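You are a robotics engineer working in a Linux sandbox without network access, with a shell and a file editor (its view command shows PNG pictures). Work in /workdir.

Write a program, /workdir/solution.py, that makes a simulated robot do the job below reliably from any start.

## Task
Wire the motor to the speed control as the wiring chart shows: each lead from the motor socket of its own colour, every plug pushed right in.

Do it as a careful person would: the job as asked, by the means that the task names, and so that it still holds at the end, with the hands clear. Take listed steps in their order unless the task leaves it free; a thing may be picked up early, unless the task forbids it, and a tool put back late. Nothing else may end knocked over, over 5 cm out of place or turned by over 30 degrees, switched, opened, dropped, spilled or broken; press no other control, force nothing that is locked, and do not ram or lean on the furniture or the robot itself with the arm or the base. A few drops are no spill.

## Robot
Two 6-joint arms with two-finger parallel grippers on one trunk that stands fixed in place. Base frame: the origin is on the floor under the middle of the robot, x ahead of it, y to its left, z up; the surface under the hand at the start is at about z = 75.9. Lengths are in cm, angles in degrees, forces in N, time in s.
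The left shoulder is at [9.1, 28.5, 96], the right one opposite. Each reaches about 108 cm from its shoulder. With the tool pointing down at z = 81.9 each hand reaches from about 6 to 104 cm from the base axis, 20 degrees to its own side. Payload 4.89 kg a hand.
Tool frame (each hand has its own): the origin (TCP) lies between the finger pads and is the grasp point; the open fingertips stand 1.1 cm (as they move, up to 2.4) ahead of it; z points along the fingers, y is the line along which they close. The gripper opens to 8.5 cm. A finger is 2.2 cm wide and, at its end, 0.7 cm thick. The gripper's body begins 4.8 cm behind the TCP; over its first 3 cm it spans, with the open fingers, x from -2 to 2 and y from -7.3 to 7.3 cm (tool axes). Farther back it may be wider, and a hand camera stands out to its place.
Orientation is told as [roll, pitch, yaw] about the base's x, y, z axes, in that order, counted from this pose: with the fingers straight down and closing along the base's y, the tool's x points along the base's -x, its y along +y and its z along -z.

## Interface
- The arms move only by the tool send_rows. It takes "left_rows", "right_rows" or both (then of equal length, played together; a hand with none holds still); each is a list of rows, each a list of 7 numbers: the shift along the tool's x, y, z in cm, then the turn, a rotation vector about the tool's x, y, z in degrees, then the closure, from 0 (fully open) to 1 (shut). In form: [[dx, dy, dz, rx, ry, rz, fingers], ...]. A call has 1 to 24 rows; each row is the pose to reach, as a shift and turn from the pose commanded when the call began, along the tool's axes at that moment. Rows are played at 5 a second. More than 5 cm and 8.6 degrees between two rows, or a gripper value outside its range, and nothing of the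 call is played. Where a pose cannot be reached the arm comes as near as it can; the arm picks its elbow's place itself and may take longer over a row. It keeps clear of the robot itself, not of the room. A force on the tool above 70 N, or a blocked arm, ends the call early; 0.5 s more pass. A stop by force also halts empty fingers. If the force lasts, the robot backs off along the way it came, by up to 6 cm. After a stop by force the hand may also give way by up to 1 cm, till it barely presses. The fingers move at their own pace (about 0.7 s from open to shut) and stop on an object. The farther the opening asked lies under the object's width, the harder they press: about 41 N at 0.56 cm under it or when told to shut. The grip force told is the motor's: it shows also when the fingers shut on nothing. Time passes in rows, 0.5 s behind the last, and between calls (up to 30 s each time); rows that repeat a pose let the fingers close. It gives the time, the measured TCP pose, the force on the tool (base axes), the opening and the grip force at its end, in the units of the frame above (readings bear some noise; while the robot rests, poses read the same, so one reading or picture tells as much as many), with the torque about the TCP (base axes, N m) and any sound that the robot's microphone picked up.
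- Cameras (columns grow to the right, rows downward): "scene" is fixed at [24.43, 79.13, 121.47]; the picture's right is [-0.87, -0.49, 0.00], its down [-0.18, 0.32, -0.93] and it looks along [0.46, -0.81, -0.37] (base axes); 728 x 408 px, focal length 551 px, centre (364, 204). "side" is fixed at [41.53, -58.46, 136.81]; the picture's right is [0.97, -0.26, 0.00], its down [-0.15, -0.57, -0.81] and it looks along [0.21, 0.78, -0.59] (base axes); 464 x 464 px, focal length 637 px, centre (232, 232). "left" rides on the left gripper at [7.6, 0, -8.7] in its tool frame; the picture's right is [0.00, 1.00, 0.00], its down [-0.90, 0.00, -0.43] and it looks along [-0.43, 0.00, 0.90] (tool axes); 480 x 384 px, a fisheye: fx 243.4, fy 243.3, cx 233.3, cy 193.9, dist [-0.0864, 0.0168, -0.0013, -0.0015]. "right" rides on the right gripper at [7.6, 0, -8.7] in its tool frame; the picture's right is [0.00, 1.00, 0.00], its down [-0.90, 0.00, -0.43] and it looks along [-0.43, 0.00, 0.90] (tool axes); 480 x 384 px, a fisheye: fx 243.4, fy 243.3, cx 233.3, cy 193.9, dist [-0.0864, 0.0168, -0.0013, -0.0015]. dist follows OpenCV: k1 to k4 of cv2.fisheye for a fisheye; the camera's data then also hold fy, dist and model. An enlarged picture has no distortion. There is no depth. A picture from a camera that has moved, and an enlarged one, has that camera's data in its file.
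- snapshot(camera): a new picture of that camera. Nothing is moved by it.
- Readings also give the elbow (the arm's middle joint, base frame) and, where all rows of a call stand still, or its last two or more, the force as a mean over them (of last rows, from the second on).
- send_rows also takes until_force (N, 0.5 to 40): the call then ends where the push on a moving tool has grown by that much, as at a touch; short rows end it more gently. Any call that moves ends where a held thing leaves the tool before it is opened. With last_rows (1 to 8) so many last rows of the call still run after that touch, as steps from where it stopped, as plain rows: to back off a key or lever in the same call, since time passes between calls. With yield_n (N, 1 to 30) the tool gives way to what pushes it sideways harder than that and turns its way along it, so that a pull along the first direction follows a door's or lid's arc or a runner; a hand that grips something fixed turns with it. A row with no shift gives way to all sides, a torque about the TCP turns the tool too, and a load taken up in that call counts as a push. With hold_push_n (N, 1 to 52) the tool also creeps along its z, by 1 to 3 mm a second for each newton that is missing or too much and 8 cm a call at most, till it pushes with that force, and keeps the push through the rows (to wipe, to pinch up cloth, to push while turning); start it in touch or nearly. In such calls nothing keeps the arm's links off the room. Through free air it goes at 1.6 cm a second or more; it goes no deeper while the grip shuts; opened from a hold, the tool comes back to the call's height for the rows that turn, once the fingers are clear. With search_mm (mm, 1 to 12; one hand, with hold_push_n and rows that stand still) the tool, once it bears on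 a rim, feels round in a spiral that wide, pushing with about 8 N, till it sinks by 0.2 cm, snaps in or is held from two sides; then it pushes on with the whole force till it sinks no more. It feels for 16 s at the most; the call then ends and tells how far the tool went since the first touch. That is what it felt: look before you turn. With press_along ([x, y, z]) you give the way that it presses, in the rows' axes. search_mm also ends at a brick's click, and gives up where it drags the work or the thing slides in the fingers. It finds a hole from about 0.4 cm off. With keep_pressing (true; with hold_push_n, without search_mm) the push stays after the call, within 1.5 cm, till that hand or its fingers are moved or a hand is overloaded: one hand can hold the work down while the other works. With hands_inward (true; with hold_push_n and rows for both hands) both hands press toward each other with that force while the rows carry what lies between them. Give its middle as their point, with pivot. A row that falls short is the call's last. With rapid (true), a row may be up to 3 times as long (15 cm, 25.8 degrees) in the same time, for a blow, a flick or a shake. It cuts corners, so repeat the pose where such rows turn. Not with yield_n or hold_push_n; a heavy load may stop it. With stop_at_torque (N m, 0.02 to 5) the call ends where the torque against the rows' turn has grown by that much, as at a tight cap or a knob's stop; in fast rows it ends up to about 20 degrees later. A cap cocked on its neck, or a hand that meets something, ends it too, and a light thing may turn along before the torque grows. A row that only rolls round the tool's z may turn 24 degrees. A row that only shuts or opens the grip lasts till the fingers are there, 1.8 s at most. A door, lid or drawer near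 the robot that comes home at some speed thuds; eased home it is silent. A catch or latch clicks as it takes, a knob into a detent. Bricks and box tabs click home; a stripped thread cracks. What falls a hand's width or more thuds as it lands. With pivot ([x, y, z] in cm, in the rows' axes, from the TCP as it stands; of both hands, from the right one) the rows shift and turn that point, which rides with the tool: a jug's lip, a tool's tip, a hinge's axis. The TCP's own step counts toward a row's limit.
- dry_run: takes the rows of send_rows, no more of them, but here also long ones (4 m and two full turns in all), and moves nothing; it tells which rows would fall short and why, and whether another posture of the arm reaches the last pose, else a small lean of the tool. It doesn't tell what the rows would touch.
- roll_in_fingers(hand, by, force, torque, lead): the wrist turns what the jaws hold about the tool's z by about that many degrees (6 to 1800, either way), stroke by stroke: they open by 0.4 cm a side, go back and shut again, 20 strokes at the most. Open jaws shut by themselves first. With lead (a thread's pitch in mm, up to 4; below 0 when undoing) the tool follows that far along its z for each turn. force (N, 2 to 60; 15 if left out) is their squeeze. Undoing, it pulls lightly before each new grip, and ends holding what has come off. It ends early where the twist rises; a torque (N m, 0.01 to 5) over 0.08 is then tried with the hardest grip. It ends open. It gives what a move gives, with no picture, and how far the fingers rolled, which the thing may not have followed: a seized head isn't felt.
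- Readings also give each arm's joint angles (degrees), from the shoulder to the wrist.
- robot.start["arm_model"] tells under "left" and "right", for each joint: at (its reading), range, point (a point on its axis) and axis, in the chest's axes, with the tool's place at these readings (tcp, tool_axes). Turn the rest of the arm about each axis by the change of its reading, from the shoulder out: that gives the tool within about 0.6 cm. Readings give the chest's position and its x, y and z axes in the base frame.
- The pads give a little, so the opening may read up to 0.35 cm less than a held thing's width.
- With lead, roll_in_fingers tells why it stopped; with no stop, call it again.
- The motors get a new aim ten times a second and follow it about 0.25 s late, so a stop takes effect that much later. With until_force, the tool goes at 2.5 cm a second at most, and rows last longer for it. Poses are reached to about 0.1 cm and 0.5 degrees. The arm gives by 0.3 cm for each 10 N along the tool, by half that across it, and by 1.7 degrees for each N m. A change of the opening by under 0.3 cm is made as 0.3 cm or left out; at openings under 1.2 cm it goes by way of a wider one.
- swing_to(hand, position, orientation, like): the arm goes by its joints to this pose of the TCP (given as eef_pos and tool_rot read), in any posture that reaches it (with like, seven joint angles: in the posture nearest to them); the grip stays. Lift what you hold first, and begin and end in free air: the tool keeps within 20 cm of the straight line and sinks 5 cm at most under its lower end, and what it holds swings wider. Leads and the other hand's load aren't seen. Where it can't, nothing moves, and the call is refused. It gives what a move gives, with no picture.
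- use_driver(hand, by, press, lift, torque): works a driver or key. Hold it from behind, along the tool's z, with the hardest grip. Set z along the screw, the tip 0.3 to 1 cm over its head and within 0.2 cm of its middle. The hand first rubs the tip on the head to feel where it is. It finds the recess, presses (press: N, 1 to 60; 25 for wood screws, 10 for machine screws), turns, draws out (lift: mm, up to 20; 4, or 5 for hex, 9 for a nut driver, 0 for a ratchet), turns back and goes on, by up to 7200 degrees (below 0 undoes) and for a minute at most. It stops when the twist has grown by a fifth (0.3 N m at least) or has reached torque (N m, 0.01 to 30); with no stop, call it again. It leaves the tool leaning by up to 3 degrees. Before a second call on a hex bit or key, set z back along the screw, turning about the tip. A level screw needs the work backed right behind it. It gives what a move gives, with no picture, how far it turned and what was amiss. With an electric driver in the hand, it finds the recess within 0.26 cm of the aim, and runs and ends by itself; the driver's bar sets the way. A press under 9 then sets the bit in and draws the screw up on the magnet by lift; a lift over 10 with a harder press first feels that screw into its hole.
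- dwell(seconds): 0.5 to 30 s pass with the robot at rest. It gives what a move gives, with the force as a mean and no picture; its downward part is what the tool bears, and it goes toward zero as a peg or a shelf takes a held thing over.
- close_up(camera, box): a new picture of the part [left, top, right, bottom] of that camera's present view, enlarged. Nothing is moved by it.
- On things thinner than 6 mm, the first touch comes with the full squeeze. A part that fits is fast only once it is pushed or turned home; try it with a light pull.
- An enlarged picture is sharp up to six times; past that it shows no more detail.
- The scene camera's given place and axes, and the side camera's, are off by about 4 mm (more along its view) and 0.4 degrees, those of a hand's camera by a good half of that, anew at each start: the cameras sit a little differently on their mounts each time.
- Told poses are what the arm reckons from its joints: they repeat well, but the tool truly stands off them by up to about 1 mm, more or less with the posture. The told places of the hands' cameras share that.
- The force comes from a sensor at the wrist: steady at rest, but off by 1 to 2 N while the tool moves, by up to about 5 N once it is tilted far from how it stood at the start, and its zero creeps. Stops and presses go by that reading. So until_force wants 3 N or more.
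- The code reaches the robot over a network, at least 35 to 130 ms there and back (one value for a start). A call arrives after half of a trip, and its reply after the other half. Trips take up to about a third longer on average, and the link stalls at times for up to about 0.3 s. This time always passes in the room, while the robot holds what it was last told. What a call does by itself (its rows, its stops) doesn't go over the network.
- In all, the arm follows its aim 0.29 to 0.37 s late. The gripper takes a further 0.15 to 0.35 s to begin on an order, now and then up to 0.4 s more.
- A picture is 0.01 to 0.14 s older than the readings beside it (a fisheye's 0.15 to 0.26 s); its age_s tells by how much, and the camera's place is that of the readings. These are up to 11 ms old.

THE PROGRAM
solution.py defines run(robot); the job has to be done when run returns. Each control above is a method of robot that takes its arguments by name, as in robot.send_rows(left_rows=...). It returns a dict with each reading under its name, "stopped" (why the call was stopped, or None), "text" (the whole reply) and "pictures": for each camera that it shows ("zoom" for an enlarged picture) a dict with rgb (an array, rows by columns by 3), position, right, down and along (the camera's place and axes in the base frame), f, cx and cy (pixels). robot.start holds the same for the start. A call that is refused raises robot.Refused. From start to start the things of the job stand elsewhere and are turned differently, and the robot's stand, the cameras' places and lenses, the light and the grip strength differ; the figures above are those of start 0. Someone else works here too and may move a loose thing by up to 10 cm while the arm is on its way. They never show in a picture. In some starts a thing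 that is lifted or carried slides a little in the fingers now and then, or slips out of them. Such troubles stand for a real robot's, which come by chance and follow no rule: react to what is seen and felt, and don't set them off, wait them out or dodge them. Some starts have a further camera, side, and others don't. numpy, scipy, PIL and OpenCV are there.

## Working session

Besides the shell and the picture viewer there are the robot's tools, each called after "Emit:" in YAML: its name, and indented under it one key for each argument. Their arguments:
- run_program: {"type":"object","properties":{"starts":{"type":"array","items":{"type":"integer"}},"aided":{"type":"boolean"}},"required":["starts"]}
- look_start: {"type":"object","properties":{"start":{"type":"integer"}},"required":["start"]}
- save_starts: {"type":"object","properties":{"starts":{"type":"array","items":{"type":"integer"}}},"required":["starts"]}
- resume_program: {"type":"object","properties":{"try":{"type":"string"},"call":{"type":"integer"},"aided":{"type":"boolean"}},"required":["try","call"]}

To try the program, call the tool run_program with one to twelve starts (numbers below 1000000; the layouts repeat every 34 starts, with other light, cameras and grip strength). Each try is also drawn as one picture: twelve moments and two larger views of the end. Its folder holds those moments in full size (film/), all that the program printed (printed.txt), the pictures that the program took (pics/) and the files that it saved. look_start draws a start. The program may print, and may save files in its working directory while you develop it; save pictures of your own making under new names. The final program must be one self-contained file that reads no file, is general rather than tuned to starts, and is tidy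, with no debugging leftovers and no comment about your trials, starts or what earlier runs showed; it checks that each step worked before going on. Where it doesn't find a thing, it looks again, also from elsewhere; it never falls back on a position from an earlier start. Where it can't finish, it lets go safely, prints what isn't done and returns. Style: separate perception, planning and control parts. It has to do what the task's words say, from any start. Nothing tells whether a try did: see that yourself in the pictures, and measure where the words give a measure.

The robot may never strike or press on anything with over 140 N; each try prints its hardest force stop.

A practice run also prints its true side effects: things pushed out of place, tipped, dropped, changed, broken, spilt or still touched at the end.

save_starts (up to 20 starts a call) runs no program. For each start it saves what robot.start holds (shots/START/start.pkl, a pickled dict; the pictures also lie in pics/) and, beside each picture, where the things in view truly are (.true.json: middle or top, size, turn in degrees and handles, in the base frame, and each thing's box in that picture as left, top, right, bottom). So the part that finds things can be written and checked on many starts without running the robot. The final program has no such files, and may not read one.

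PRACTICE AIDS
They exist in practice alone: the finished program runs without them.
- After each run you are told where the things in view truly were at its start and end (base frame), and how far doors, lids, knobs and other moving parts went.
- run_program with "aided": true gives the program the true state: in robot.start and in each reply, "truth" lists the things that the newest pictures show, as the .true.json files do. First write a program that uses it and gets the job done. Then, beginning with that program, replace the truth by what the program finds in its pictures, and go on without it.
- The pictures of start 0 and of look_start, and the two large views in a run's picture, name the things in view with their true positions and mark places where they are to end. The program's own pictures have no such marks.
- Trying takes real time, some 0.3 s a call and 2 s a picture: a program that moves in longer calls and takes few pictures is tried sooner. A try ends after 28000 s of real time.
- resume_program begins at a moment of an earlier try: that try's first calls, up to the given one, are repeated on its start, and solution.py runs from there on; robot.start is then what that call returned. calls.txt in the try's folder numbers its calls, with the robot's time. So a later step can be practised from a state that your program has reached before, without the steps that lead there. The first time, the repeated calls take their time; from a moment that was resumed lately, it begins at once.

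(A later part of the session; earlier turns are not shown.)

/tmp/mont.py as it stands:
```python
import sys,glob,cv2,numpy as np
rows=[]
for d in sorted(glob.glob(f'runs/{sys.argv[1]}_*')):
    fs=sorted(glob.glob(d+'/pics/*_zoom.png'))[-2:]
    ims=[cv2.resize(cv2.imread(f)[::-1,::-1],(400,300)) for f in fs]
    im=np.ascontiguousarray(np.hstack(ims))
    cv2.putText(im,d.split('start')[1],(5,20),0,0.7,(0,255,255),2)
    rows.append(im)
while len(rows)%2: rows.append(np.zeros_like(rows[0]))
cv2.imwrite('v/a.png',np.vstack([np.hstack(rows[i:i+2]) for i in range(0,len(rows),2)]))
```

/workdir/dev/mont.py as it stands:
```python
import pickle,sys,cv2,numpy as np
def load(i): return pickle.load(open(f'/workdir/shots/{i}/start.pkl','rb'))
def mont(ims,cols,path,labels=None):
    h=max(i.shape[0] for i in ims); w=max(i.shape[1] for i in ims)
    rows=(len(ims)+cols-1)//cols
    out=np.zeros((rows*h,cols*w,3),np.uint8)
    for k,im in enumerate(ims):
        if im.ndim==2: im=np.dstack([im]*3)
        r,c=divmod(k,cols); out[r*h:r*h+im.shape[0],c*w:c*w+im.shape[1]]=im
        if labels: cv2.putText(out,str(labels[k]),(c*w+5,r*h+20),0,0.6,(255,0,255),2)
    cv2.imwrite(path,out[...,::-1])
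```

View /workdir/v/a.png

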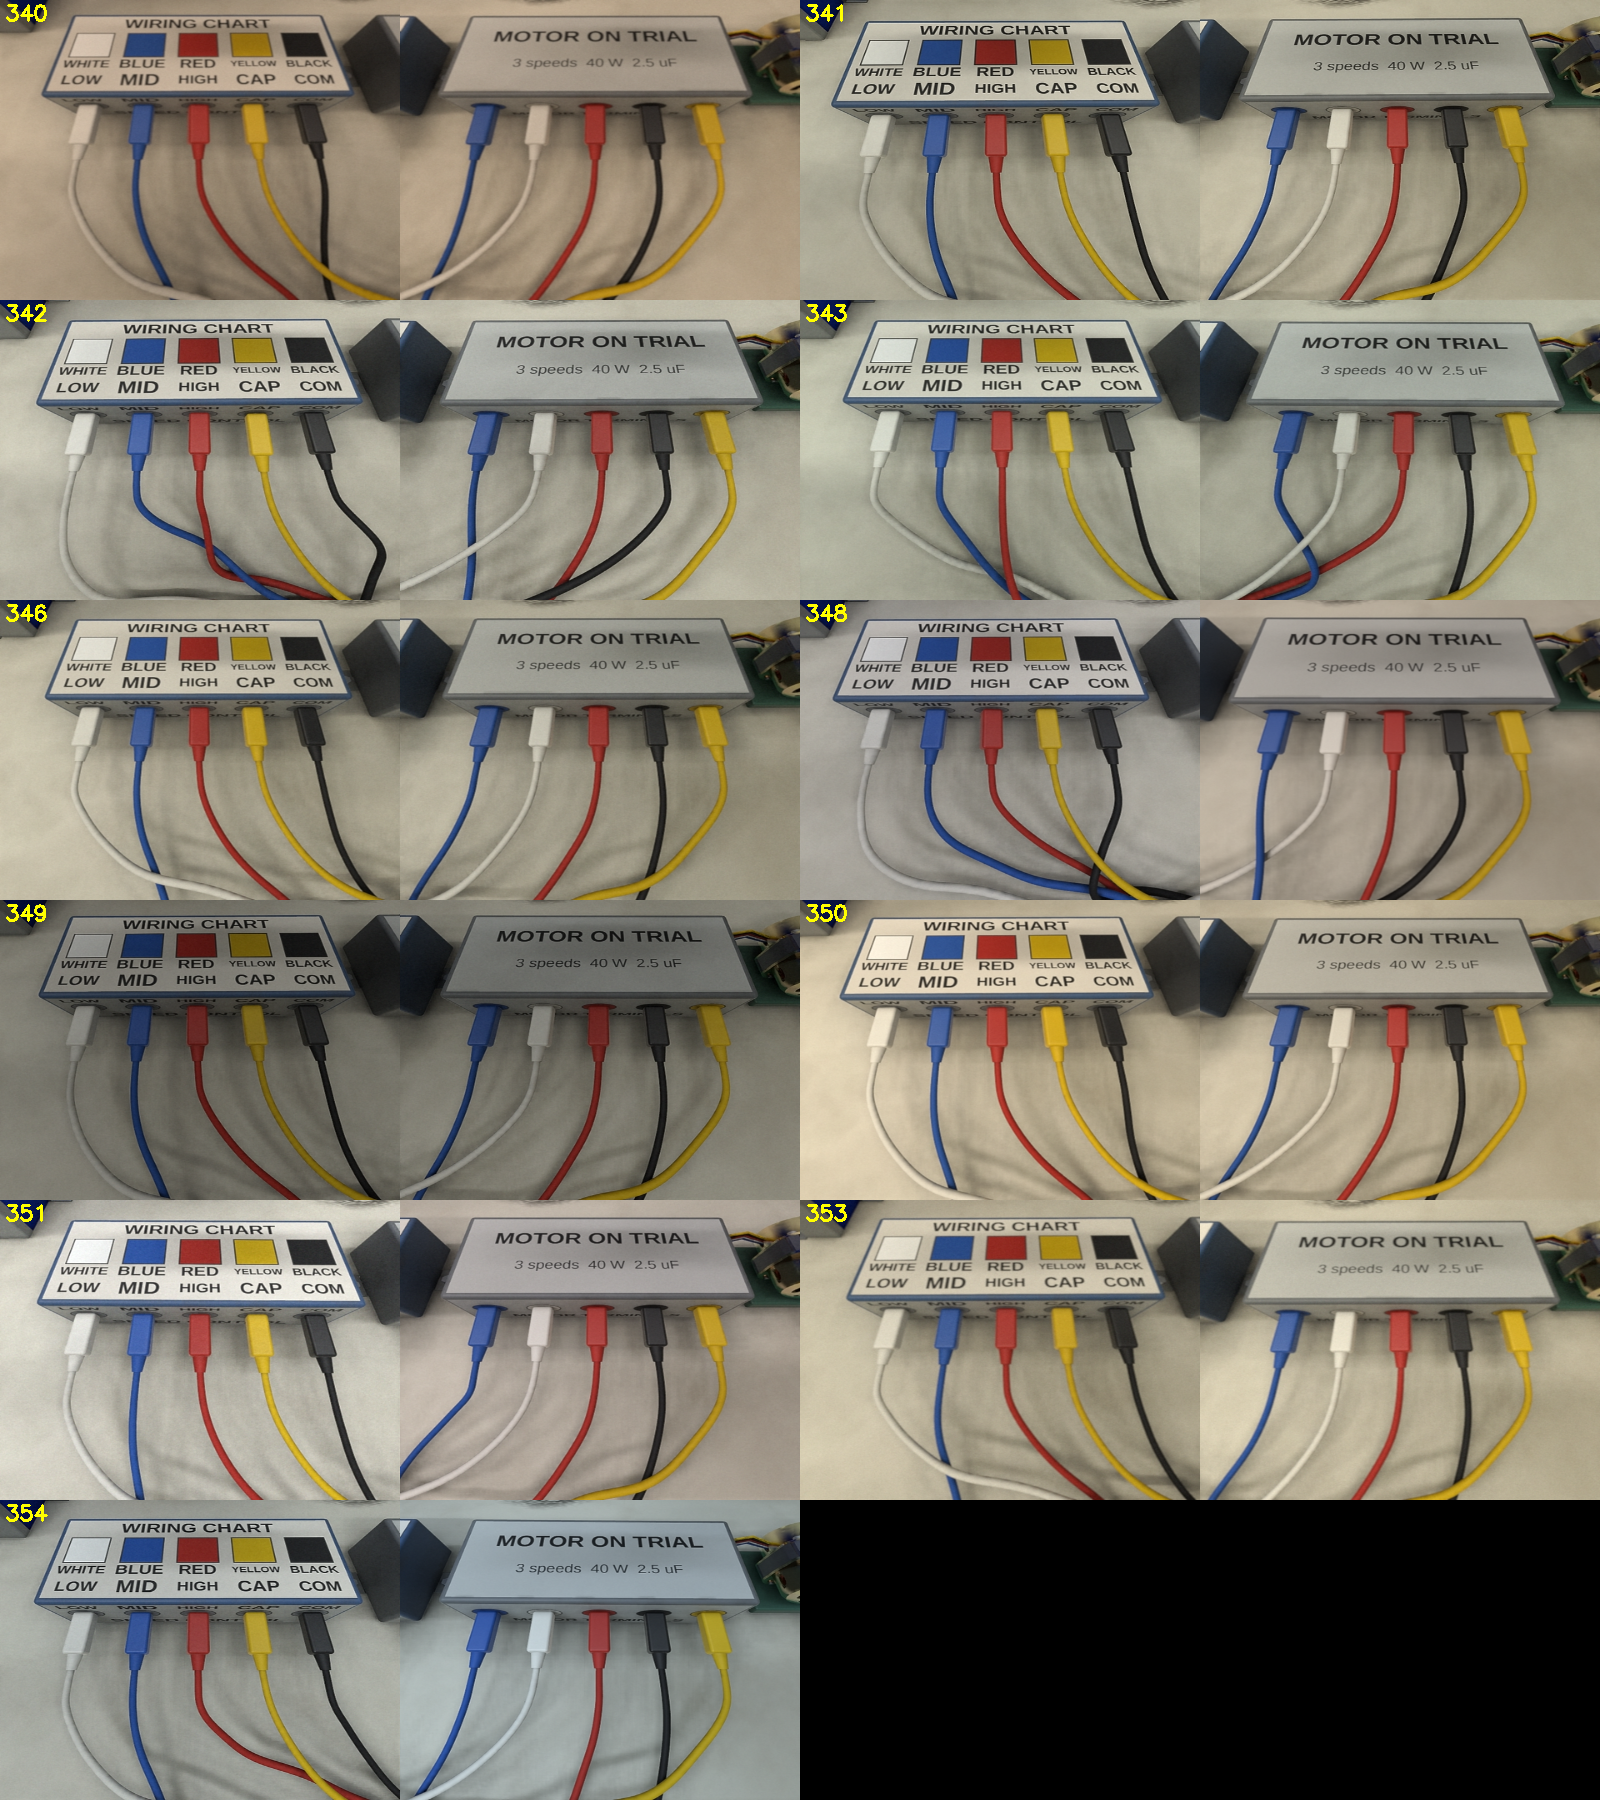

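Emit:
run_program:
  starts: [355,356,361,363,365,366,368,369,370,372,373]

```text
start 355: the program ran to its end; ended at 487 s after 234 calls; force stops 0; side effects: none; picture: runs/043_start355/film.png
truly, at the start (base frame, cm): yellow patch lead middle [61.7, -1.8, 76.2]; yellow plug middle [60.8, 18.7, 76.5], turned 71.0 degrees; yellow plug middle [62.6, -22.3, 76.5], turned -83.0 degrees; white patch lead middle [65.9, 0.2, 76.2]; white plug middle [65.8, 20.7, 76.5], turned 74.0 degrees; white plug middle [65.8, -20.3, 76.5], turned -94.0 degrees; black patch lead middle [68.0, -9.3, 76.2]; black plug middle [69.4, 11.2, 76.5], turned 76.0 degrees; black plug middle [66.6, -29.7, 76.5], turned -91.0 degrees; blue patch lead middle [70.7, -0.4, 76.2]; blue plug middle [70.0, 20.1, 76.5], turned 119.0 degrees; blue plug middle [71.5, -20.8, 76.5], turned -102.0 degrees; red patch lead middle [74.8, -0.3, 76.2]; red plug middle [74.3, 20.1, 76.5], turned 97.0 degrees; red plug middle [75.5, -20.8, 76.5], turned -94.0 degrees
truly, at the end (base frame, cm): yellow patch lead middle [67.6, -7.1, 78.8]; yellow plug middle [76.2, 5.9, 79.9], turned -39.0 degrees; yellow plug middle [76.2, -20.7, 79.9], turned -38.0 degrees; white patch lead middle [67.7, 3.3, 78.7]; white plug middle [76.2, 16.7, 79.9], turned -83.0 degrees; white plug middle [76.2, -9.9, 79.9], turned 16.0 degrees; black patch lead middle [66.2, -7.6, 77.9]; black plug middle [76.2, 2.3, 79.9], turned -109.0 degrees; black plug middle [76.2, -17.1, 79.9], turned -98.0 degrees; blue patch lead middle [66.3, 3.3, 77.8]; blue plug middle [76.2, 13.1, 79.9], turned -103.0 degrees; blue plug middle [76.2, -6.3, 79.9], turned 175.0 degrees; red patch lead middle [66.9, -2.0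, 77.7]; red plug middle [76.2, 9.5, 79.9], turned -109.0 degrees; red plug middle [76.2, -13.5, 79.9], turned 163.0 degrees
truly, parts that move: meter switch turns from 0 (shut) to 90 (open) degrees: 0 at the start, 0 to 0 on the way, 0 at the end; red mains switch turns from 0 (shut) to 90 (open) degrees: 0 at the start, 0 to 0 on the way, 0 at the end

start 356: the program ran to its end; ended at 481 s after 220 calls; force stops 0; side effects: none; picture: runs/043_start356/film.png
truly, at the start (base frame, cm): yellow patch lead middle [72.0, -2.7, 76.2]; yellow plug middle [71.2, 17.8, 76.5], turned 71.0 degrees; yellow plug middle [72.8, -23.2, 76.5], turned -83.0 degrees; white patch lead middle [75.9, 0.2, 76.2]; white plug middle [75.8, 20.7, 76.5], turned 74.0 degrees; white plug middle [75.8, -20.3, 76.5], turned -94.0 degrees; black patch lead middle [78.4, -8.6, 76.2]; black plug middle [78.7, 11.9, 76.5], turned 78.0 degrees; black plug middle [78.0, -29.1, 76.5], turned -89.0 degrees; blue patch lead middle [83.9, 9.1, 76.2]; blue plug middle [86.2, 29.4, 76.5], turned 87.0 degrees; blue plug middle [81.0, -11.2, 76.5], turned -122.0 degrees; red patch lead middle [83.4, -4.9, 76.3]; red plug middle [83.0, 15.6, 76.6], turned 91.0 degrees; red plug middle [83.5, -25.4, 76.5], turned 50.0 degrees
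truly, at the end (base frame, cm): yellow patch lead middle [77.6, -7.2, 78.7]; yellow plug middle [86.2, 5.9, 79.9], turned 12.0 degrees; yellow plug middle [86.2, -20.7, 79.9], turned -15.0 degrees; white patch lead middle [77.7, 3.2, 78.6]; white plug middle [86.2, 16.7, 79.9], turned 88.0 degrees; white plug middle [86.2, -9.9, 79.9], turned 114.0 degrees; black patch lead middle [76.8, -6.0, 77.8]; black plug middle [86.2, 2.3, 79.9], turned -97.0 degrees; black plug middle [86.2, -17.1, 79.9], turned 105.0 degrees; blue patch lead middle [76.3, 3.9, 77.7]; blue plug middle [86.2, 13.1, 79.9], turned 81.0 degrees; blue plug middle [86.2, -6.3, 79.9], turned 116.0 degrees; red patch lead middle [77.2, -3.2, 77.7]; red plug middle [86.2, 9.5, 79.9], turned 99.0 degrees; red plug middle [86.2, -13.5, 79.9], turned 82.0 degrees
truly, parts that move: meter switch turns from 0 (shut) to 90 (open) degrees: 0 at the start, 0 to 0 on the way, 0 at the end; red mains switch turns from 0 (shut) to 90 (open) degrees: 0 at the start, 0 to 0 on the way, 0 at the end

start 361: the program ran to its end; ended at 462 s after 223 calls; force stops 0; side effects: none; picture: runs/043_start361/film.png
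truly, at the start (base frame, cm): yellow patch lead middle [62.2, -17.2, 76.2]; yellow plug middle [64.8, 3.1, 76.5], turned 54.0 degrees; yellow plug middle [61.1, -37.6, 76.5], turned -66.0 degrees; white patch lead middle [61.4, -6.8, 76.2]; white plug middle [63.0, 13.6, 76.5], turned 56.0 degrees; white plug middle [60.1, -27.2, 76.5], turned -107.0 degrees; black patch lead middle [68.6, -14.4, 76.2]; black plug middle [68.3, 6.1, 76.5], turned 80.0 degrees; black plug middle [68.8, -34.9, 76.5], turned -87.0 degrees; blue patch lead middle [74.6, -5.0, 76.2]; blue plug middle [77.4, 15.3, 76.5], turned 127.0 degrees; blue plug middle [71.3, -25.2, 76.5], turned -96.0 degrees; red patch lead middle [75.0, -17.8, 76.3]; red plug middle [72.7, 2.4, 76.6], turned 104.0 degrees; red plug middle [75.5, -38.3, 76.5], turned -108.0 degrees
truly, at the end (base frame, cm): yellow patch lead middle [67.7, -17.3, 78.6]; yellow plug middle [76.2, -4.1, 79.9], turned 76.0 degrees; yellow plug middle [76.2, -30.7, 79.9], turned 134.0 degrees; white patch lead middle [67.6, -6.7, 78.7]; white plug middle [76.1, 6.7, 79.8], turned 170.0 degrees; white plug middle [76.2, -19.9, 79.9], turned -134.0 degrees; black patch lead middle [66.3, -17.4, 77.8]; black plug middle [76.2, -7.7, 79.9], turned -94.0 degrees; black plug middle [76.2, -27.1, 79.9], turned 110.0 degrees; blue patch lead middle [66.3, -7.0, 77.7]; blue plug middle [76.2, 3.1, 79.9], turned -168.0 degrees; blue plug middle [76.2, -16.3, 79.9], turned 158.0 degrees; red patch lead middle [66.9, -12.4, 77.7]; red plug middle [76.2, -0.5, 79.9], turned -95.0 degrees; red plug middle [76.2, -23.5, 79.9], turned 94.0 degrees
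truly, parts that move: meter switch turns from 0 (shut) to 90 (open) degrees: 0 at the start, 0 to 0 on the way, 0 at the end; red mains switch turns from 0 (shut) to 90 (open) degrees: 0 at the start, 0 to 0 on the way, 0 at the end

start 363: the program ran to its end; ended at 567 s after 259 calls; force stops 0; side effects: none; picture: runs/043_start363/film.png
truly, at the start (base frame, cm): yellow patch lead middle [67.2, -1.1, 76.2]; yellow plug middle [67.7, 19.4, 76.5], turned 67.0 degrees; yellow plug middle [66.6, -21.6, 76.5], turned -87.0 degrees; white patch lead middle [71.4, 8.3, 76.2]; white plug middle [72.4, 28.8, 76.5], turned 72.0 degrees; white plug middle [70.3, -12.1, 76.5], turned -97.0 degrees; black patch lead middle [75.8, -4.9, 76.2]; black plug middle [74.6, 15.6, 76.5], turned 82.0 degrees; black plug middle [76.9, -25.4, 76.5], turned -85.0 degrees; blue patch lead middle [77.7, 9.0, 76.3]; blue plug middle [77.2, 29.2, 76.5], turned 91.0 degrees; blue plug middle [81.6, -11.0, 76.5], turned -48.0 degrees; red patch lead middle [79.8, 3.7, 76.2]; red plug middle [80.9, 23.9, 76.5], turned 76.0 degrees; red plug middle [77.7, -16.6, 76.5], turned -112.0 degrees
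truly, at the end (base frame, cm): yellow patch lead middle [72.6, -2.1, 78.8]; yellow plug middle [81.2, 10.9, 79.9], turned -138.0 degrees; yellow plug middle [81.2, -15.7, 79.9], turned 18.0 degrees; white patch lead middle [72.7, 8.4, 78.5]; white plug middle [81.2, 21.7, 79.9], turned 105.0 degrees; white plug middle [81.2, -4.9, 79.9], turned 98.0 degrees; black patch lead middle [71.3, -3.0, 77.8]; black plug middle [81.2, 7.3, 79.9], turned -105.0 degrees; black plug middle [81.2, -12.1, 79.9], turned 93.0 degrees; blue patch lead middle [71.4, 9.0, 77.7]; blue plug middle [81.2, 18.1, 79.9], turned -142.0 degrees; blue plug middle [81.2, -1.3, 79.9], turned -113.0 degrees; red patch lead middle [72.0, 2.9, 77.6]; red plug middle [81.2, 14.5, 79.9], turned -163.0 degrees; red plug middle [81.2, -8.5, 79.9], turned -161.0 degrees
truly, parts that move: meter switch turns from 0 (shut) to 90 (open) degrees: 0 at the start, 0 to 0 on the way, 0 at the end; red mains switch turns from 0 (shut) to 90 (open) degrees: 0 at the start, 0 to 0 on the way, 0 at the end

start 365: the program ran to its end; ended at 457 s after 212 calls; force stops 0; side effects: none; picture: runs/043_start365/film.png
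truly, at the start (base frame, cm): yellow patch lead middle [55.9, -7.3, 76.2]; yellow plug middle [56.6, 13.2, 76.5], turned 67.0 degrees; yellow plug middle [55.3, -27.8, 76.5], turned -87.0 degrees; white patch lead middle [59.2, 3.3, 76.2]; white plug middle [56.9, 23.6, 76.5], turned 81.0 degrees; white plug middle [61.3, -17.1, 76.5], turned -88.0 degrees; black patch lead middle [62.7, -5.2, 76.2]; black plug middle [62.0, 15.2, 76.5], turned 81.0 degrees; black plug middle [63.2, -25.7, 76.5], turned -86.0 degrees; blue patch lead middle [65.2, 1.8, 76.2]; blue plug middle [64.1, 22.2, 76.5], turned 120.0 degrees; blue plug middle [66.3, -18.7, 76.5], turned -102.0 degrees; red patch lead middle [70.6, -7.0, 76.2]; red plug middle [69.3, 13.4, 76.5], turned 94.0 degrees; red plug middle [70.9, -27.5, 76.5], turned -98.0 degrees; meter switch middle [91.6, 9.0, 78.2], turned to 0.0 degrees (shut 0.0, open 90.0)
truly, at the end (base frame, cm): yellow patch lead middle [62.6, -7.2, 78.7]; yellow plug middle [71.2, 5.9, 79.9], turned 73.0 degrees; yellow plug middle [71.2, -20.7, 79.9], turned 26.0 degrees; white patch lead middle [62.8, 3.0, 78.1]; white plug middle [71.2, 16.7, 79.9], turned 117.0 degrees; white plug middle [71.2, -9.9, 79.9], turned -126.0 degrees; black patch lead middle [61.6, -8.5, 77.9]; black plug middle [71.2, 2.3, 79.9], turned -101.0 degrees; black plug middle [71.2, -17.1, 79.9], turned 38.0 degrees; blue patch lead middle [61.4, 4.1, 78.1]; blue plug middle [71.2, 13.1, 79.9], turned -178.0 degrees; blue plug middle [71.2, -6.3, 79.9], turned 92.0 degrees; red patch lead middle [62.1, -2.7, 77.8]; red plug middle [71.2, 9.5, 79.9], turned -91.0 degrees; red plug middle [71.2, -13.5, 79.9], turned -99.0 degrees
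truly, parts that move: meter switch turns from 0 (shut) to 90 (open) degrees: 0 at the start, 0 to 0 on the way, 0 at the end; red mains switch turns from 0 (shut) to 90 (open) degrees: 0 at the start, 0 to 0 on the way, 0 at the end

start 366: the program ran to its end; ended at 504 s after 238 calls; force stops 0; side effects: none; picture: runs/043_start366/film.png
truly, at the start (base frame, cm): yellow patch lead middle [63.1, -4.3, 76.2]; yellow plug middle [62.2, 16.2, 76.5], turned 71.0 degrees; yellow plug middle [64.0, -24.7, 76.5], turned -83.0 degrees; white patch lead middle [60.6, 11.0, 76.2]; white plug middle [60.4, 31.5, 76.5], turned 75.0 degrees; white plug middle [60.7, -9.5, 76.5], turned -94.0 degrees; black patch lead middle [68.1, -0.6, 76.2]; black plug middle [67.8, 19.9, 76.5], turned 80.0 degrees; black plug middle [68.2, -21.1, 76.5], turned -87.0 degrees; blue patch lead middle [73.4, 13.5, 76.2]; blue plug middle [74.4, 34.0, 76.5], turned 154.0 degrees; blue plug middle [72.5, -7.0, 76.5], turned -144.0 degrees; red patch lead middle [75.7, 4.6, 76.2]; red plug middle [76.3, 25.1, 76.5], turned 89.0 degrees; red plug middle [76.3, -15.9, 76.5], turned -101.0 degrees
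truly, at the end (base frame, cm): yellow patch lead middle [67.7, -2.2, 78.6]; yellow plug middle [76.2, 10.9, 79.9], turned 97.0 degrees; yellow plug middle [76.2, -15.7, 79.9], turned -3.0 degrees; white patch lead middle [67.7, 8.6, 78.8]; white plug middle [76.2, 21.7, 79.9], turned -179.0 degrees; white plug middle [76.2, -4.9, 79.9], turned -38.0 degrees; black patch lead middle [66.3, -2.3, 77.8]; black plug middle [76.2, 7.3, 79.9], turned 81.0 degrees; black plug middle [76.2, -12.1, 79.9], turned 109.0 degrees; blue patch lead middle [66.2, 8.4, 77.8]; blue plug middle [76.2, 18.1, 79.9], turned 116.0 degrees; blue plug middle [76.2, -1.3, 79.9], turned 108.0 degrees; red patch lead middle [66.9, 2.5, 77.7]; red plug middle [76.2, 14.5, 79.9], turned 144.0 degrees; red plug middle [76.2, -8.5, 79.9], turned 90.0 degrees
truly, parts that move: meter switch turns from 0 (shut) to 90 (open) degrees: 0 at the start, 0 to 0 on the way, 0 at the end; red mains switch turns from 0 (shut) to 90 (open) degrees: 0 at the start, 0 to 0 on the way, 0 at the end

start 368: the program ran to its end; ended at 572 s after 269 calls; force stops 0; side effects: none; picture: runs/043_start368/film.png
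truly, at the start (base frame, cm): yellow patch lead middle [76.1, -6.9, 76.3]; yellow plug middle [71.3, 12.8, 76.5], turned 117.0 degrees; yellow plug middle [80.9, -26.7, 76.5], turned -111.0 degrees; white patch lead middle [73.7, 5.8, 76.2]; white plug middle [73.4, 26.3, 76.5], turned 56.0 degrees; white plug middle [74.3, -14.6, 76.5], turned -119.0 degrees; black patch lead middle [78.5, 2.9, 76.3]; black plug middle [78.9, 23.4, 76.5], turned -144.0 degrees; black plug middle [77.4, -17.5, 76.6], turned -97.0 degrees; blue patch lead middle [86.1, 9.6, 76.2]; blue plug middle [85.1, 30.1, 76.5], turned 117.0 degrees; blue plug middle [86.7, -10.8, 76.5], turned -102.0 degrees; red patch lead middle [84.9, 0.1, 76.2]; red plug middle [84.4, 20.6, 76.5], turned 107.0 degrees; red plug middle [86.0, -20.4, 76.5], turned -97.0 degrees
truly, at the end (base frame, cm): yellow patch lead middle [77.8, -2.2, 78.2]; yellow plug middle [86.2, 10.9, 79.9], turned -103.0 degrees; yellow plug middle [86.2, -15.7, 79.9], turned 110.0 degrees; white patch lead middle [77.6, 8.4, 78.8]; white plug middle [86.2, 21.7, 79.9], turned -96.0 degrees; white plug middle [86.2, -4.9, 79.9], turned -67.0 degrees; black patch lead middle [77.3, -0.5, 77.7]; black plug middle [86.2, 7.3, 79.9], turned -41.0 degrees; black plug middle [86.2, -12.1, 79.9], turned -71.0 degrees; blue patch lead middle [76.9, 7.6, 78.0]; blue plug middle [86.2, 18.1, 79.9], turned 90.0 degrees; blue plug middle [86.2, -1.3, 79.9], turned 121.0 degrees; red patch lead middle [76.9, 2.4, 78.0]; red plug middle [86.2, 14.5, 79.9], turned -93.0 degrees; red plug middle [86.2, -8.5, 79.9], turned 136.0 degrees
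truly, parts that move: meter switch turns from 0 (shut) to 90 (open) degrees: 0 at the start, 0 to 0 on the way, 0 at the end

start 369: the program ran to its end; ended at 500 s after 241 calls; force stops 0; side effects: none; picture: runs/043_start369/film.png
truly, at the start (base frame, cm): yellow patch lead middle [49.0, 32.5, 76.2]; yellow plug middle [34.9, 47.3, 76.5], turned 112.0 degrees; yellow plug middle [63.2, 17.6, 76.5], turned -41.0 degrees; white patch lead middle [43.9, 41.8, 76.2]; white plug middle [29.1, 56.0, 76.5], turned 108.0 degrees; white plug middle [58.3, 27.3, 76.5], turned -27.0 degrees; black patch lead middle [51.1, 37.5, 76.2]; black plug middle [36.9, 52.2, 76.5], turned 131.0 degrees; black plug middle [64.6, 22.1, 76.5], turned -36.0 degrees; blue patch lead middle [42.7, 51.2, 76.2]; blue plug middle [27.9, 65.5, 76.5], turned 163.0 degrees; blue plug middle [57.4, 36.9, 76.5], turned -59.0 degrees; red patch lead middle [59.8, 41.1, 76.2]; red plug middle [45.5, 55.7, 76.5], turned 140.0 degrees; red plug middle [74.2, 26.4, 76.5], turned -51.0 degrees; meter switch middle [62.0, 67.6, 78.2], turned to 0.0 degrees (shut 0.0, open 90.0)
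truly, at the end (base frame, cm): yellow patch lead middle [52.9, 35.7, 78.8]; yellow plug middle [49.7, 51.0, 79.9], turned 114.0 degrees; yellow plug middle [68.5, 32.2, 79.9], turned 17.0 degrees; white patch lead middle [45.4, 43.3, 78.7]; white plug middle [42.1, 58.6, 79.9], turned 132.0 degrees; white plug middle [60.9, 39.8, 79.9], turned 123.0 degrees; black patch lead middle [52.1, 34.5, 77.9]; black plug middle [52.2, 48.4, 79.9], turned -166.0 degrees; black plug middle [66.0, 34.7, 79.9], turned -16.0 degrees; blue patch lead middle [44.2, 42.5, 77.8]; blue plug middle [44.6, 56.1, 79.9], turned 134.0 degrees; blue plug middle [58.3, 42.3, 79.9], turned 153.0 degrees; red patch lead middle [48.8, 38.6, 78.0]; red plug middle [47.2, 53.5, 79.9], turned 165.0 degrees; red plug middle [63.4, 37.3, 79.9], turned 124.0 degrees
truly, parts that move: meter switch turns from 0 (shut) to 90 (open) degrees: 0 at the start, 0 to 0 on the way, 0 at the end; red mains switch turns from 0 (shut) to 90 (open) degrees: 0 at the start, 0 to 0 on the way, 0 at the end

start 370: the program ran to its end; ended at 546 s after 247 calls; force stops 0; side effects: none; picture: runs/043_start370/film.png
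truly, at the start (base frame, cm): yellow patch lead middle [72.4, 0.3, 76.2]; yellow plug middle [72.1, 20.8, 76.5], turned 18.0 degrees; yellow plug middle [72.1, -20.2, 76.5], turned -61.0 degrees; white patch lead middle [74.9, 13.1, 76.2]; white plug middle [71.9, 33.3, 76.5], turned 75.0 degrees; white plug middle [76.3, -7.4, 76.5], turned -97.0 degrees; black patch lead middle [79.0, -3.4, 76.3]; black plug middle [74.7, 16.3, 76.9], turned -178.0 degrees; black plug middle [79.0, -23.8, 76.5], turned -81.0 degrees; blue patch lead middle [79.0, 5.5, 76.3]; blue plug middle [77.3, 25.9, 76.5], turned 112.0 degrees; blue plug middle [83.0, -14.4, 76.6], turned -72.0 degrees; red patch lead middle [85.5, -4.2, 76.2]; red plug middle [86.0, 16.3, 76.5], turned 94.0 degrees; red plug middle [85.1, -24.7, 76.5], turned -97.0 degrees
truly, at the end (base frame, cm): yellow patch lead middle [77.6, -2.2, 78.7]; yellow plug middle [86.2, 10.9, 79.9], turned 174.0 degrees; yellow plug middle [86.2, -15.7, 79.8], turned -175.0 degrees; white patch lead middle [77.8, 8.6, 78.6]; white plug middle [86.2, 21.7, 79.9], turned 141.0 degrees; white plug middle [86.2, -4.9, 79.9], turned -146.0 degrees; black patch lead middle [76.3, -2.9, 77.7]; black plug middle [86.2, 7.3, 79.9], turned -95.0 degrees; black plug middle [86.2, -12.1, 79.9], turned -81.0 degrees; blue patch lead middle [76.3, 8.1, 77.8]; blue plug middle [86.2, 18.1, 79.9], turned -144.0 degrees; blue plug middle [86.2, -1.3, 79.9], turned -170.0 degrees; red patch lead middle [76.9, 2.7, 77.7]; red plug middle [86.2, 14.5, 79.9], turned -172.0 degrees; red plug middle [86.2, -8.5, 79.9], turned 92.0 degrees
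truly, parts that move: meter switch turns from 0 (shut) to 90 (open) degrees: 0 at the start, 0 to 0 on the way, 0 at the end; red mains switch turns from 0 (shut) to 90 (open) degrees: 0 at the start, 0 to 0 on the way, 0 at the end

start 372: the program ran to its end; ended at 590 s after 269 calls; force stops 0; side effects: none; picture: runs/043_start372/film.png
truly, at the start (base frame, cm): yellow patch lead middle [66.7, 3.7, 76.2]; yellow plug middle [66.7, 24.2, 76.5], turned 68.0 degrees; yellow plug middle [66.7, -16.8, 76.5], turned -85.0 degrees; white patch lead middle [71.1, 7.2, 76.3]; white plug middle [74.0, 27.5, 76.6], turned 78.0 degrees; white plug middle [70.2, -13.2, 76.5], turned 176.0 degrees; black patch lead middle [74.4, 0.5, 76.2]; black plug middle [74.6, 20.8, 76.5], turned 61.0 degrees; black plug middle [73.6, -19.8, 76.5], turned -101.0 degrees; blue patch lead middle [73.1, 17.0, 76.3]; blue plug middle [67.7, 36.8, 76.5], turned 134.0 degrees; blue plug middle [77.2, -3.0, 76.5], turned -84.0 degrees; red patch lead middle [78.8, 4.1, 76.2]; red plug middle [80.3, 24.6, 76.5], turned 91.0 degrees; red plug middle [77.2, -16.3, 76.5], turned -90.0 degrees
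truly, at the end (base frame, cm): yellow patch lead middle [72.6, 2.8, 78.6]; yellow plug middle [81.2, 15.9, 79.9], turned 47.0 degrees; yellow plug middle [81.2, -10.7, 79.9], turned -16.0 degrees; white patch lead middle [72.7, 13.5, 78.3]; white plug middle [81.2, 26.7, 79.9], turned 179.0 degrees; white plug middle [81.2, 0.1, 79.9], turned -98.0 degrees; black patch lead middle [71.4, 2.3, 77.7]; black plug middle [81.2, 12.3, 79.9], turned 138.0 degrees; black plug middle [81.2, -7.1, 79.9], turned -57.0 degrees; blue patch lead middle [72.1, 14.4, 77.8]; blue plug middle [81.2, 23.1, 79.9], turned 112.0 degrees; blue plug middle [81.2, 3.7, 79.9], turned -61.0 degrees; red patch lead middle [72.1, 7.2, 77.7]; red plug middle [81.2, 19.5, 79.9], turned 126.0 degrees; red plug middle [81.2, -3.5, 79.9], turned 85.0 degrees
truly, parts that move: meter switch turns from 0 (shut) to 90 (open) degrees: 0 at the start, 0 to 0 on the way, 0 at the end; red mains switch turns from 0 (shut) to 90 (open) degrees: 0 at the start, 0 to 0 on the way, 0 at the end

start 373: the program ran to its end; ended at 505 s after 243 calls; force stops 0; side effects: none; picture: runs/043_start373/film.png
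truly, at the start (base frame, cm): yellow patch lead middle [62.3, 7.0, 76.2]; yellow plug middle [62.9, 27.5, 76.5], turned 67.0 degrees; yellow plug middle [61.8, -13.5, 76.5], turned -87.0 degrees; white patch lead middle [64.5, -2.3, 76.2]; white plug middle [64.2, 18.2, 76.5], turned 75.0 degrees; white plug middle [64.7, -22.8, 76.5], turned -93.0 degrees; black patch lead middle [68.9, -4.2, 76.2]; black plug middle [68.8, 16.3, 76.5], turned 80.0 degrees; black plug middle [68.8, -24.7, 76.5], turned -88.0 degrees; blue patch lead middle [72.8, 6.4, 76.2]; blue plug middle [72.7, 26.9, 76.5], turned 117.0 degrees; blue plug middle [72.9, -14.1, 76.5], turned -104.0 degrees; red patch lead middle [75.6, -1.5, 76.2]; red plug middle [76.2, 19.0, 76.5], turned 94.0 degrees; red plug middle [75.1, -22.0, 76.5], turned -97.0 degrees
truly, at the end (base frame, cm): yellow patch lead middle [67.8, -6.7, 78.9]; yellow plug middle [76.2, 5.9, 79.9], turned 29.0 degrees; yellow plug middle [76.2, -20.7, 79.9], turned 20.0 degrees; white patch lead middle [67.7, 3.2, 78.7]; white plug middle [76.2, 16.7, 79.9], turned -99.0 degrees; white plug middle [76.2, -9.9, 79.9], turned 60.0 degrees; black patch lead middle [66.2, -7.3, 77.8]; black plug middle [76.2, 2.3, 79.9], turned -65.0 degrees; black plug middle [76.2, -17.1, 79.9], turned 100.0 degrees; blue patch lead middle [66.2, 3.3, 77.8]; blue plug middle [76.2, 13.1, 79.9], turned -90.0 degrees; blue plug middle [76.2, -6.3, 79.9], turned 95.0 degrees; red patch lead middle [66.9, -2.4, 77.7]; red plug middle [76.2, 9.5, 79.9], turned 93.0 degrees; red plug middle [76.2, -13.5, 79.9], turned 91.0 degrees
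truly, parts that move: meter switch turns from 0 (shut) to 90 (open) degrees: 0 at the start, 0 to 0 on the way, 0 at the end; red mains switch turns from 0 (shut) to 90 (open) degrees: 0 at the start, 0 to 0 on the way, 0 at the end
```

```bash
cd /workdir; cat runs/043*/printed.txt; python3 /tmp/mont.py 043; md5sum solution.py runs/04[123]*/solution.py | cut -c1-32 | sort | uniq -c; wc -l solution.py; grep -nE "open\(|truth|imwrite|imread|pickle|np\.load|np\.save|start [0-9]|TODO|debug" solution.py; grep -n "^import\|^from\|^# ---\|^# ==\|^def run\|print(" solution.py; sed -n 1,30p solution.py
```

```text
     35 5f669b72e39bad62badedcf075036c2b
1618 solution.py
7:import itertools
8:from dataclasses import dataclass
10:import cv2
11:import numpy as np
12:from scipy import ndimage
13:from scipy.optimize import least_squares, linear_sum_assignment
14:from scipy.spatial.transform import Rotation
33:# ======================================================================================
35:# ======================================================================================
109:# ======================================================================================
111:# ======================================================================================
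645:# ======================================================================================
647:# ======================================================================================
1024:# ======================================================================================
1026:# ======================================================================================
1604:            print("Not done: the wiring chart and the motor's sockets could not be read.")
1607:                print(f"Not done: the {socket.colour} lead is not plugged into the {socket.box} box.")
1610:def run(robot):
1617:        print("The robot refused a call:", refusal)
"""Wire the motor to the speed control with five patch leads, as the wiring chart shows.

Lengths are in cm, angles in degrees, forces in N. The file has three parts:
perception (pictures in, places out), planning (places in, poses out) and control
(everything that talks to the robot).
"""
import itertools
from dataclasses import dataclass

import cv2
import numpy as np
from scipy import ndimage
from scipy.optimize import least_squares, linear_sum_assignment
from scipy.spatial.transform import Rotation

COLOURS = ("red", "blue", "yellow", "black", "white")

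# The bench's height, and how far its front edge is from the faces of the boxes.
BENCH_Z, BENCH_FRONT = 75.9, 19.5

# The two boxes.
BOX_HALF_WIDTH, BOX_DEPTH, BOX_HEIGHT = 9.4, 8.0, 7.03
SOCKET_PITCH, SOCKET_HEIGHT, DISC_RADIUS, HOLE_RADIUS = 3.6, 4.0, 1.18, 0.2
PATCH_SETBACK, NAME_SETBACK, NAME_HEIGHT = 4.58, 1.38, 5.92

# A plug, measured from the middle of its body; the pin points forward.
BODY_HALF_LENGTH, BODY_HALF_WIDTH, PIN_LENGTH, SLEEVE_LENGTH = 1.5, 0.65, 1.4, 1.0
CORD_RADIUS, CORD_LENGTH = 0.2, 36.0

UP = np.array([0.0, 0.0, 1.0])
```

View /workdir/v/a.png

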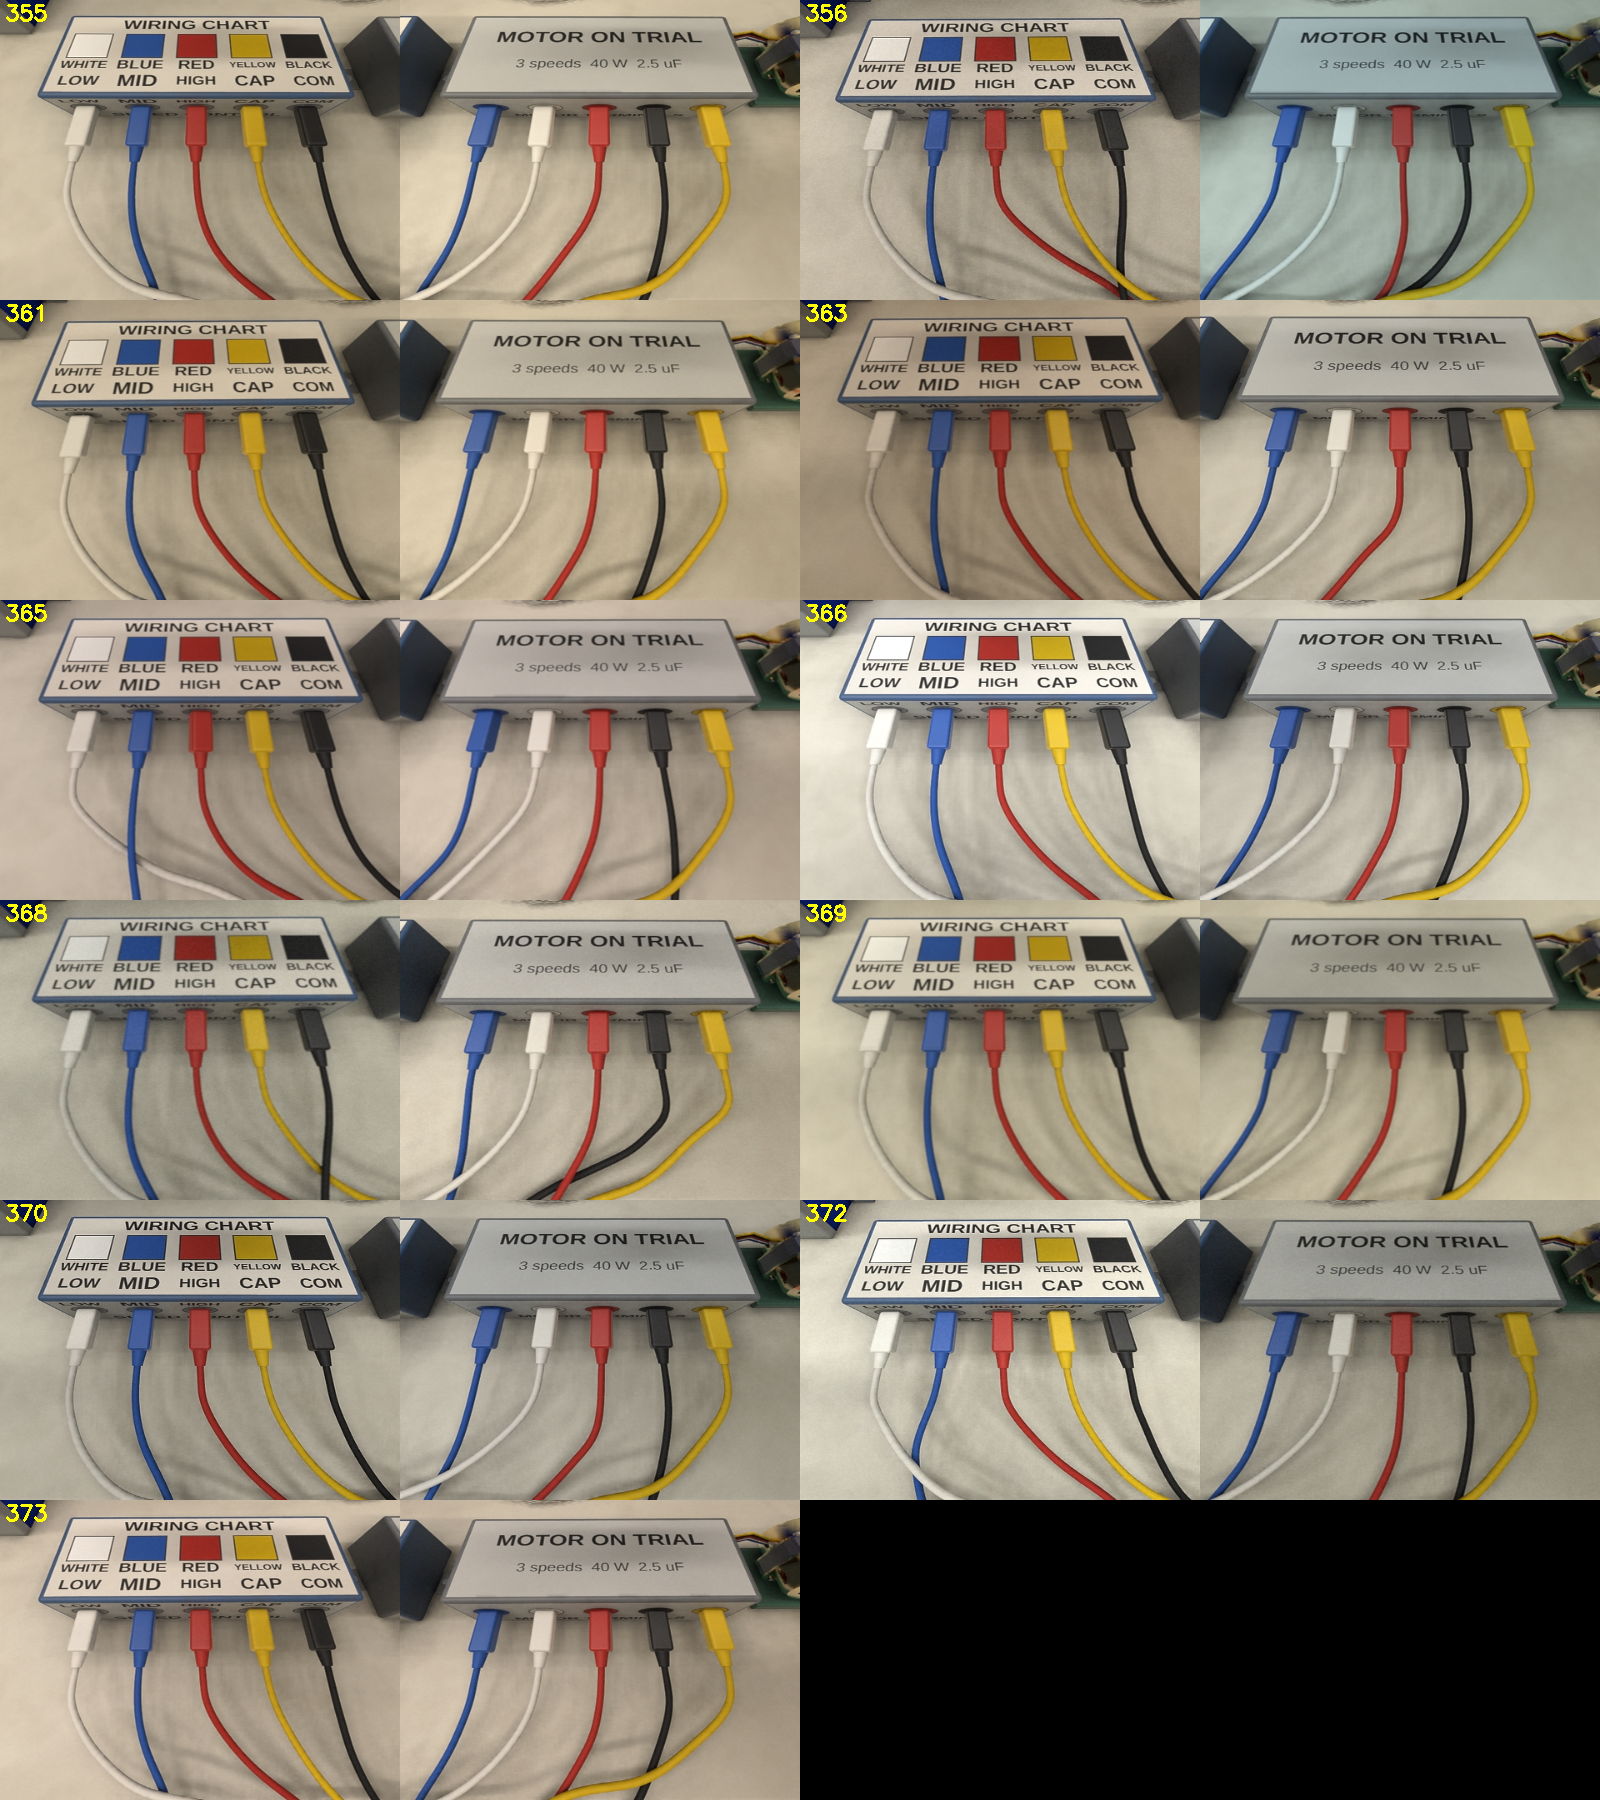

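View /workdir/runs/043_start373/film.png

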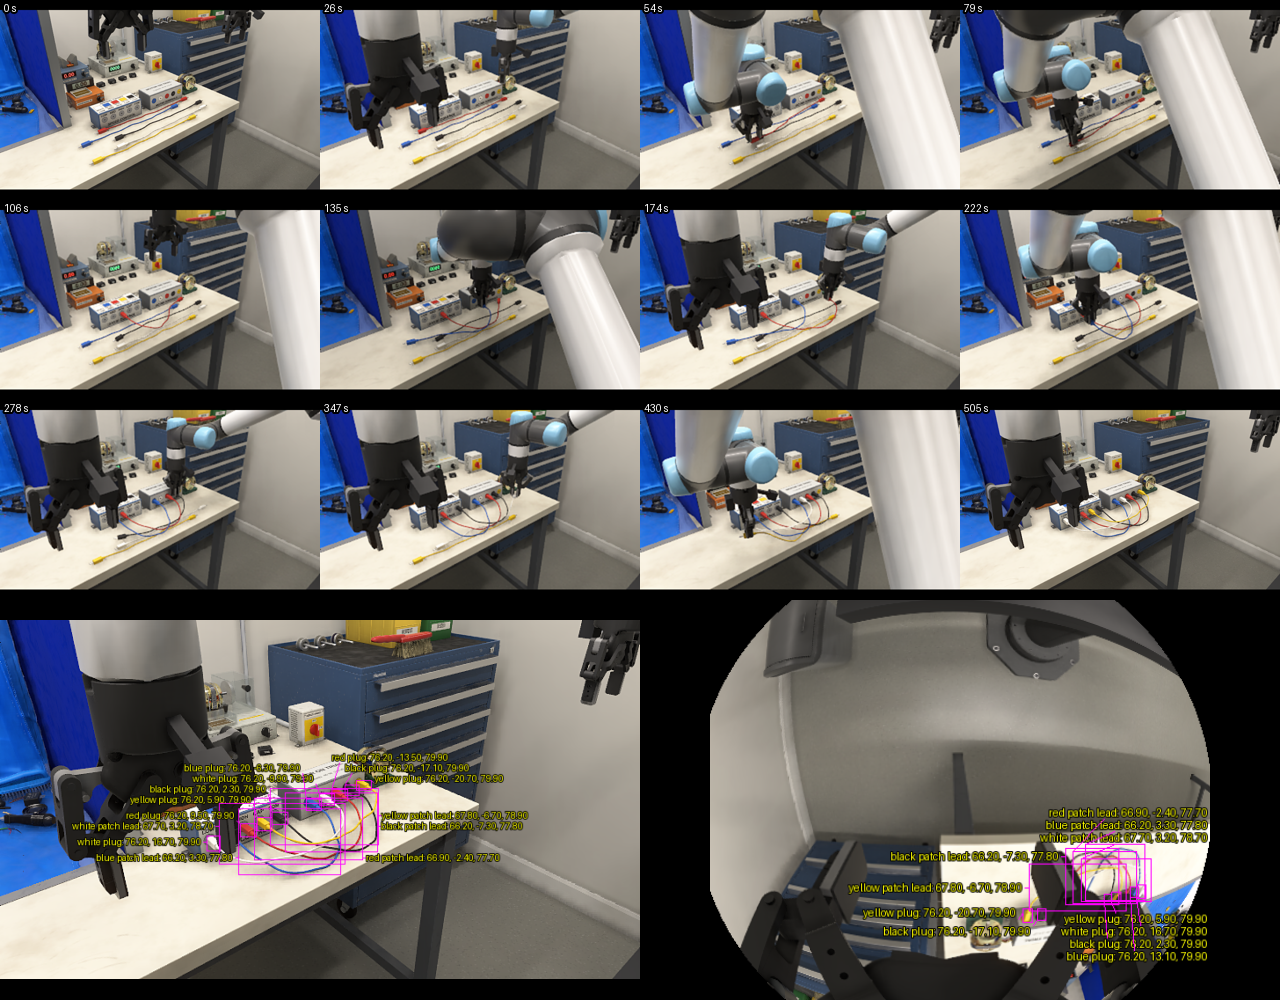

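```bash
cd /workdir; sed -n 30,50p runs/043_start373/calls.txt | cut -c1-220; echo; grep -ihE "thud|slip|left the|leaves|refus|blocked|crack" runs/04[123]*/calls.txt | cut -c1-200 | sort | uniq -c | sort -rn | head
```

```text
30 57.2 s send_rows
31 58.9 s send_rows
32 60.1 s send_rows
33 63.0 s send_rows
34 63.0 s close_up
35 63.1 s close_up
36 63.1 s close_up
37 68.4 s send_rows
38 68.4 s close_up
39 71.4 s send_rows
40 71.5 s close_up
41 73.5 s send_rows
42 77.3 s send_rows
43 79.0 s send_rows
44 84.0 s send_rows
45 87.3 s send_rows
46 87.3 s close_up
47 92.7 s send_rows
48 94.2 s send_rows
49 94.2 s close_up
50 97.7 s send_rows
```

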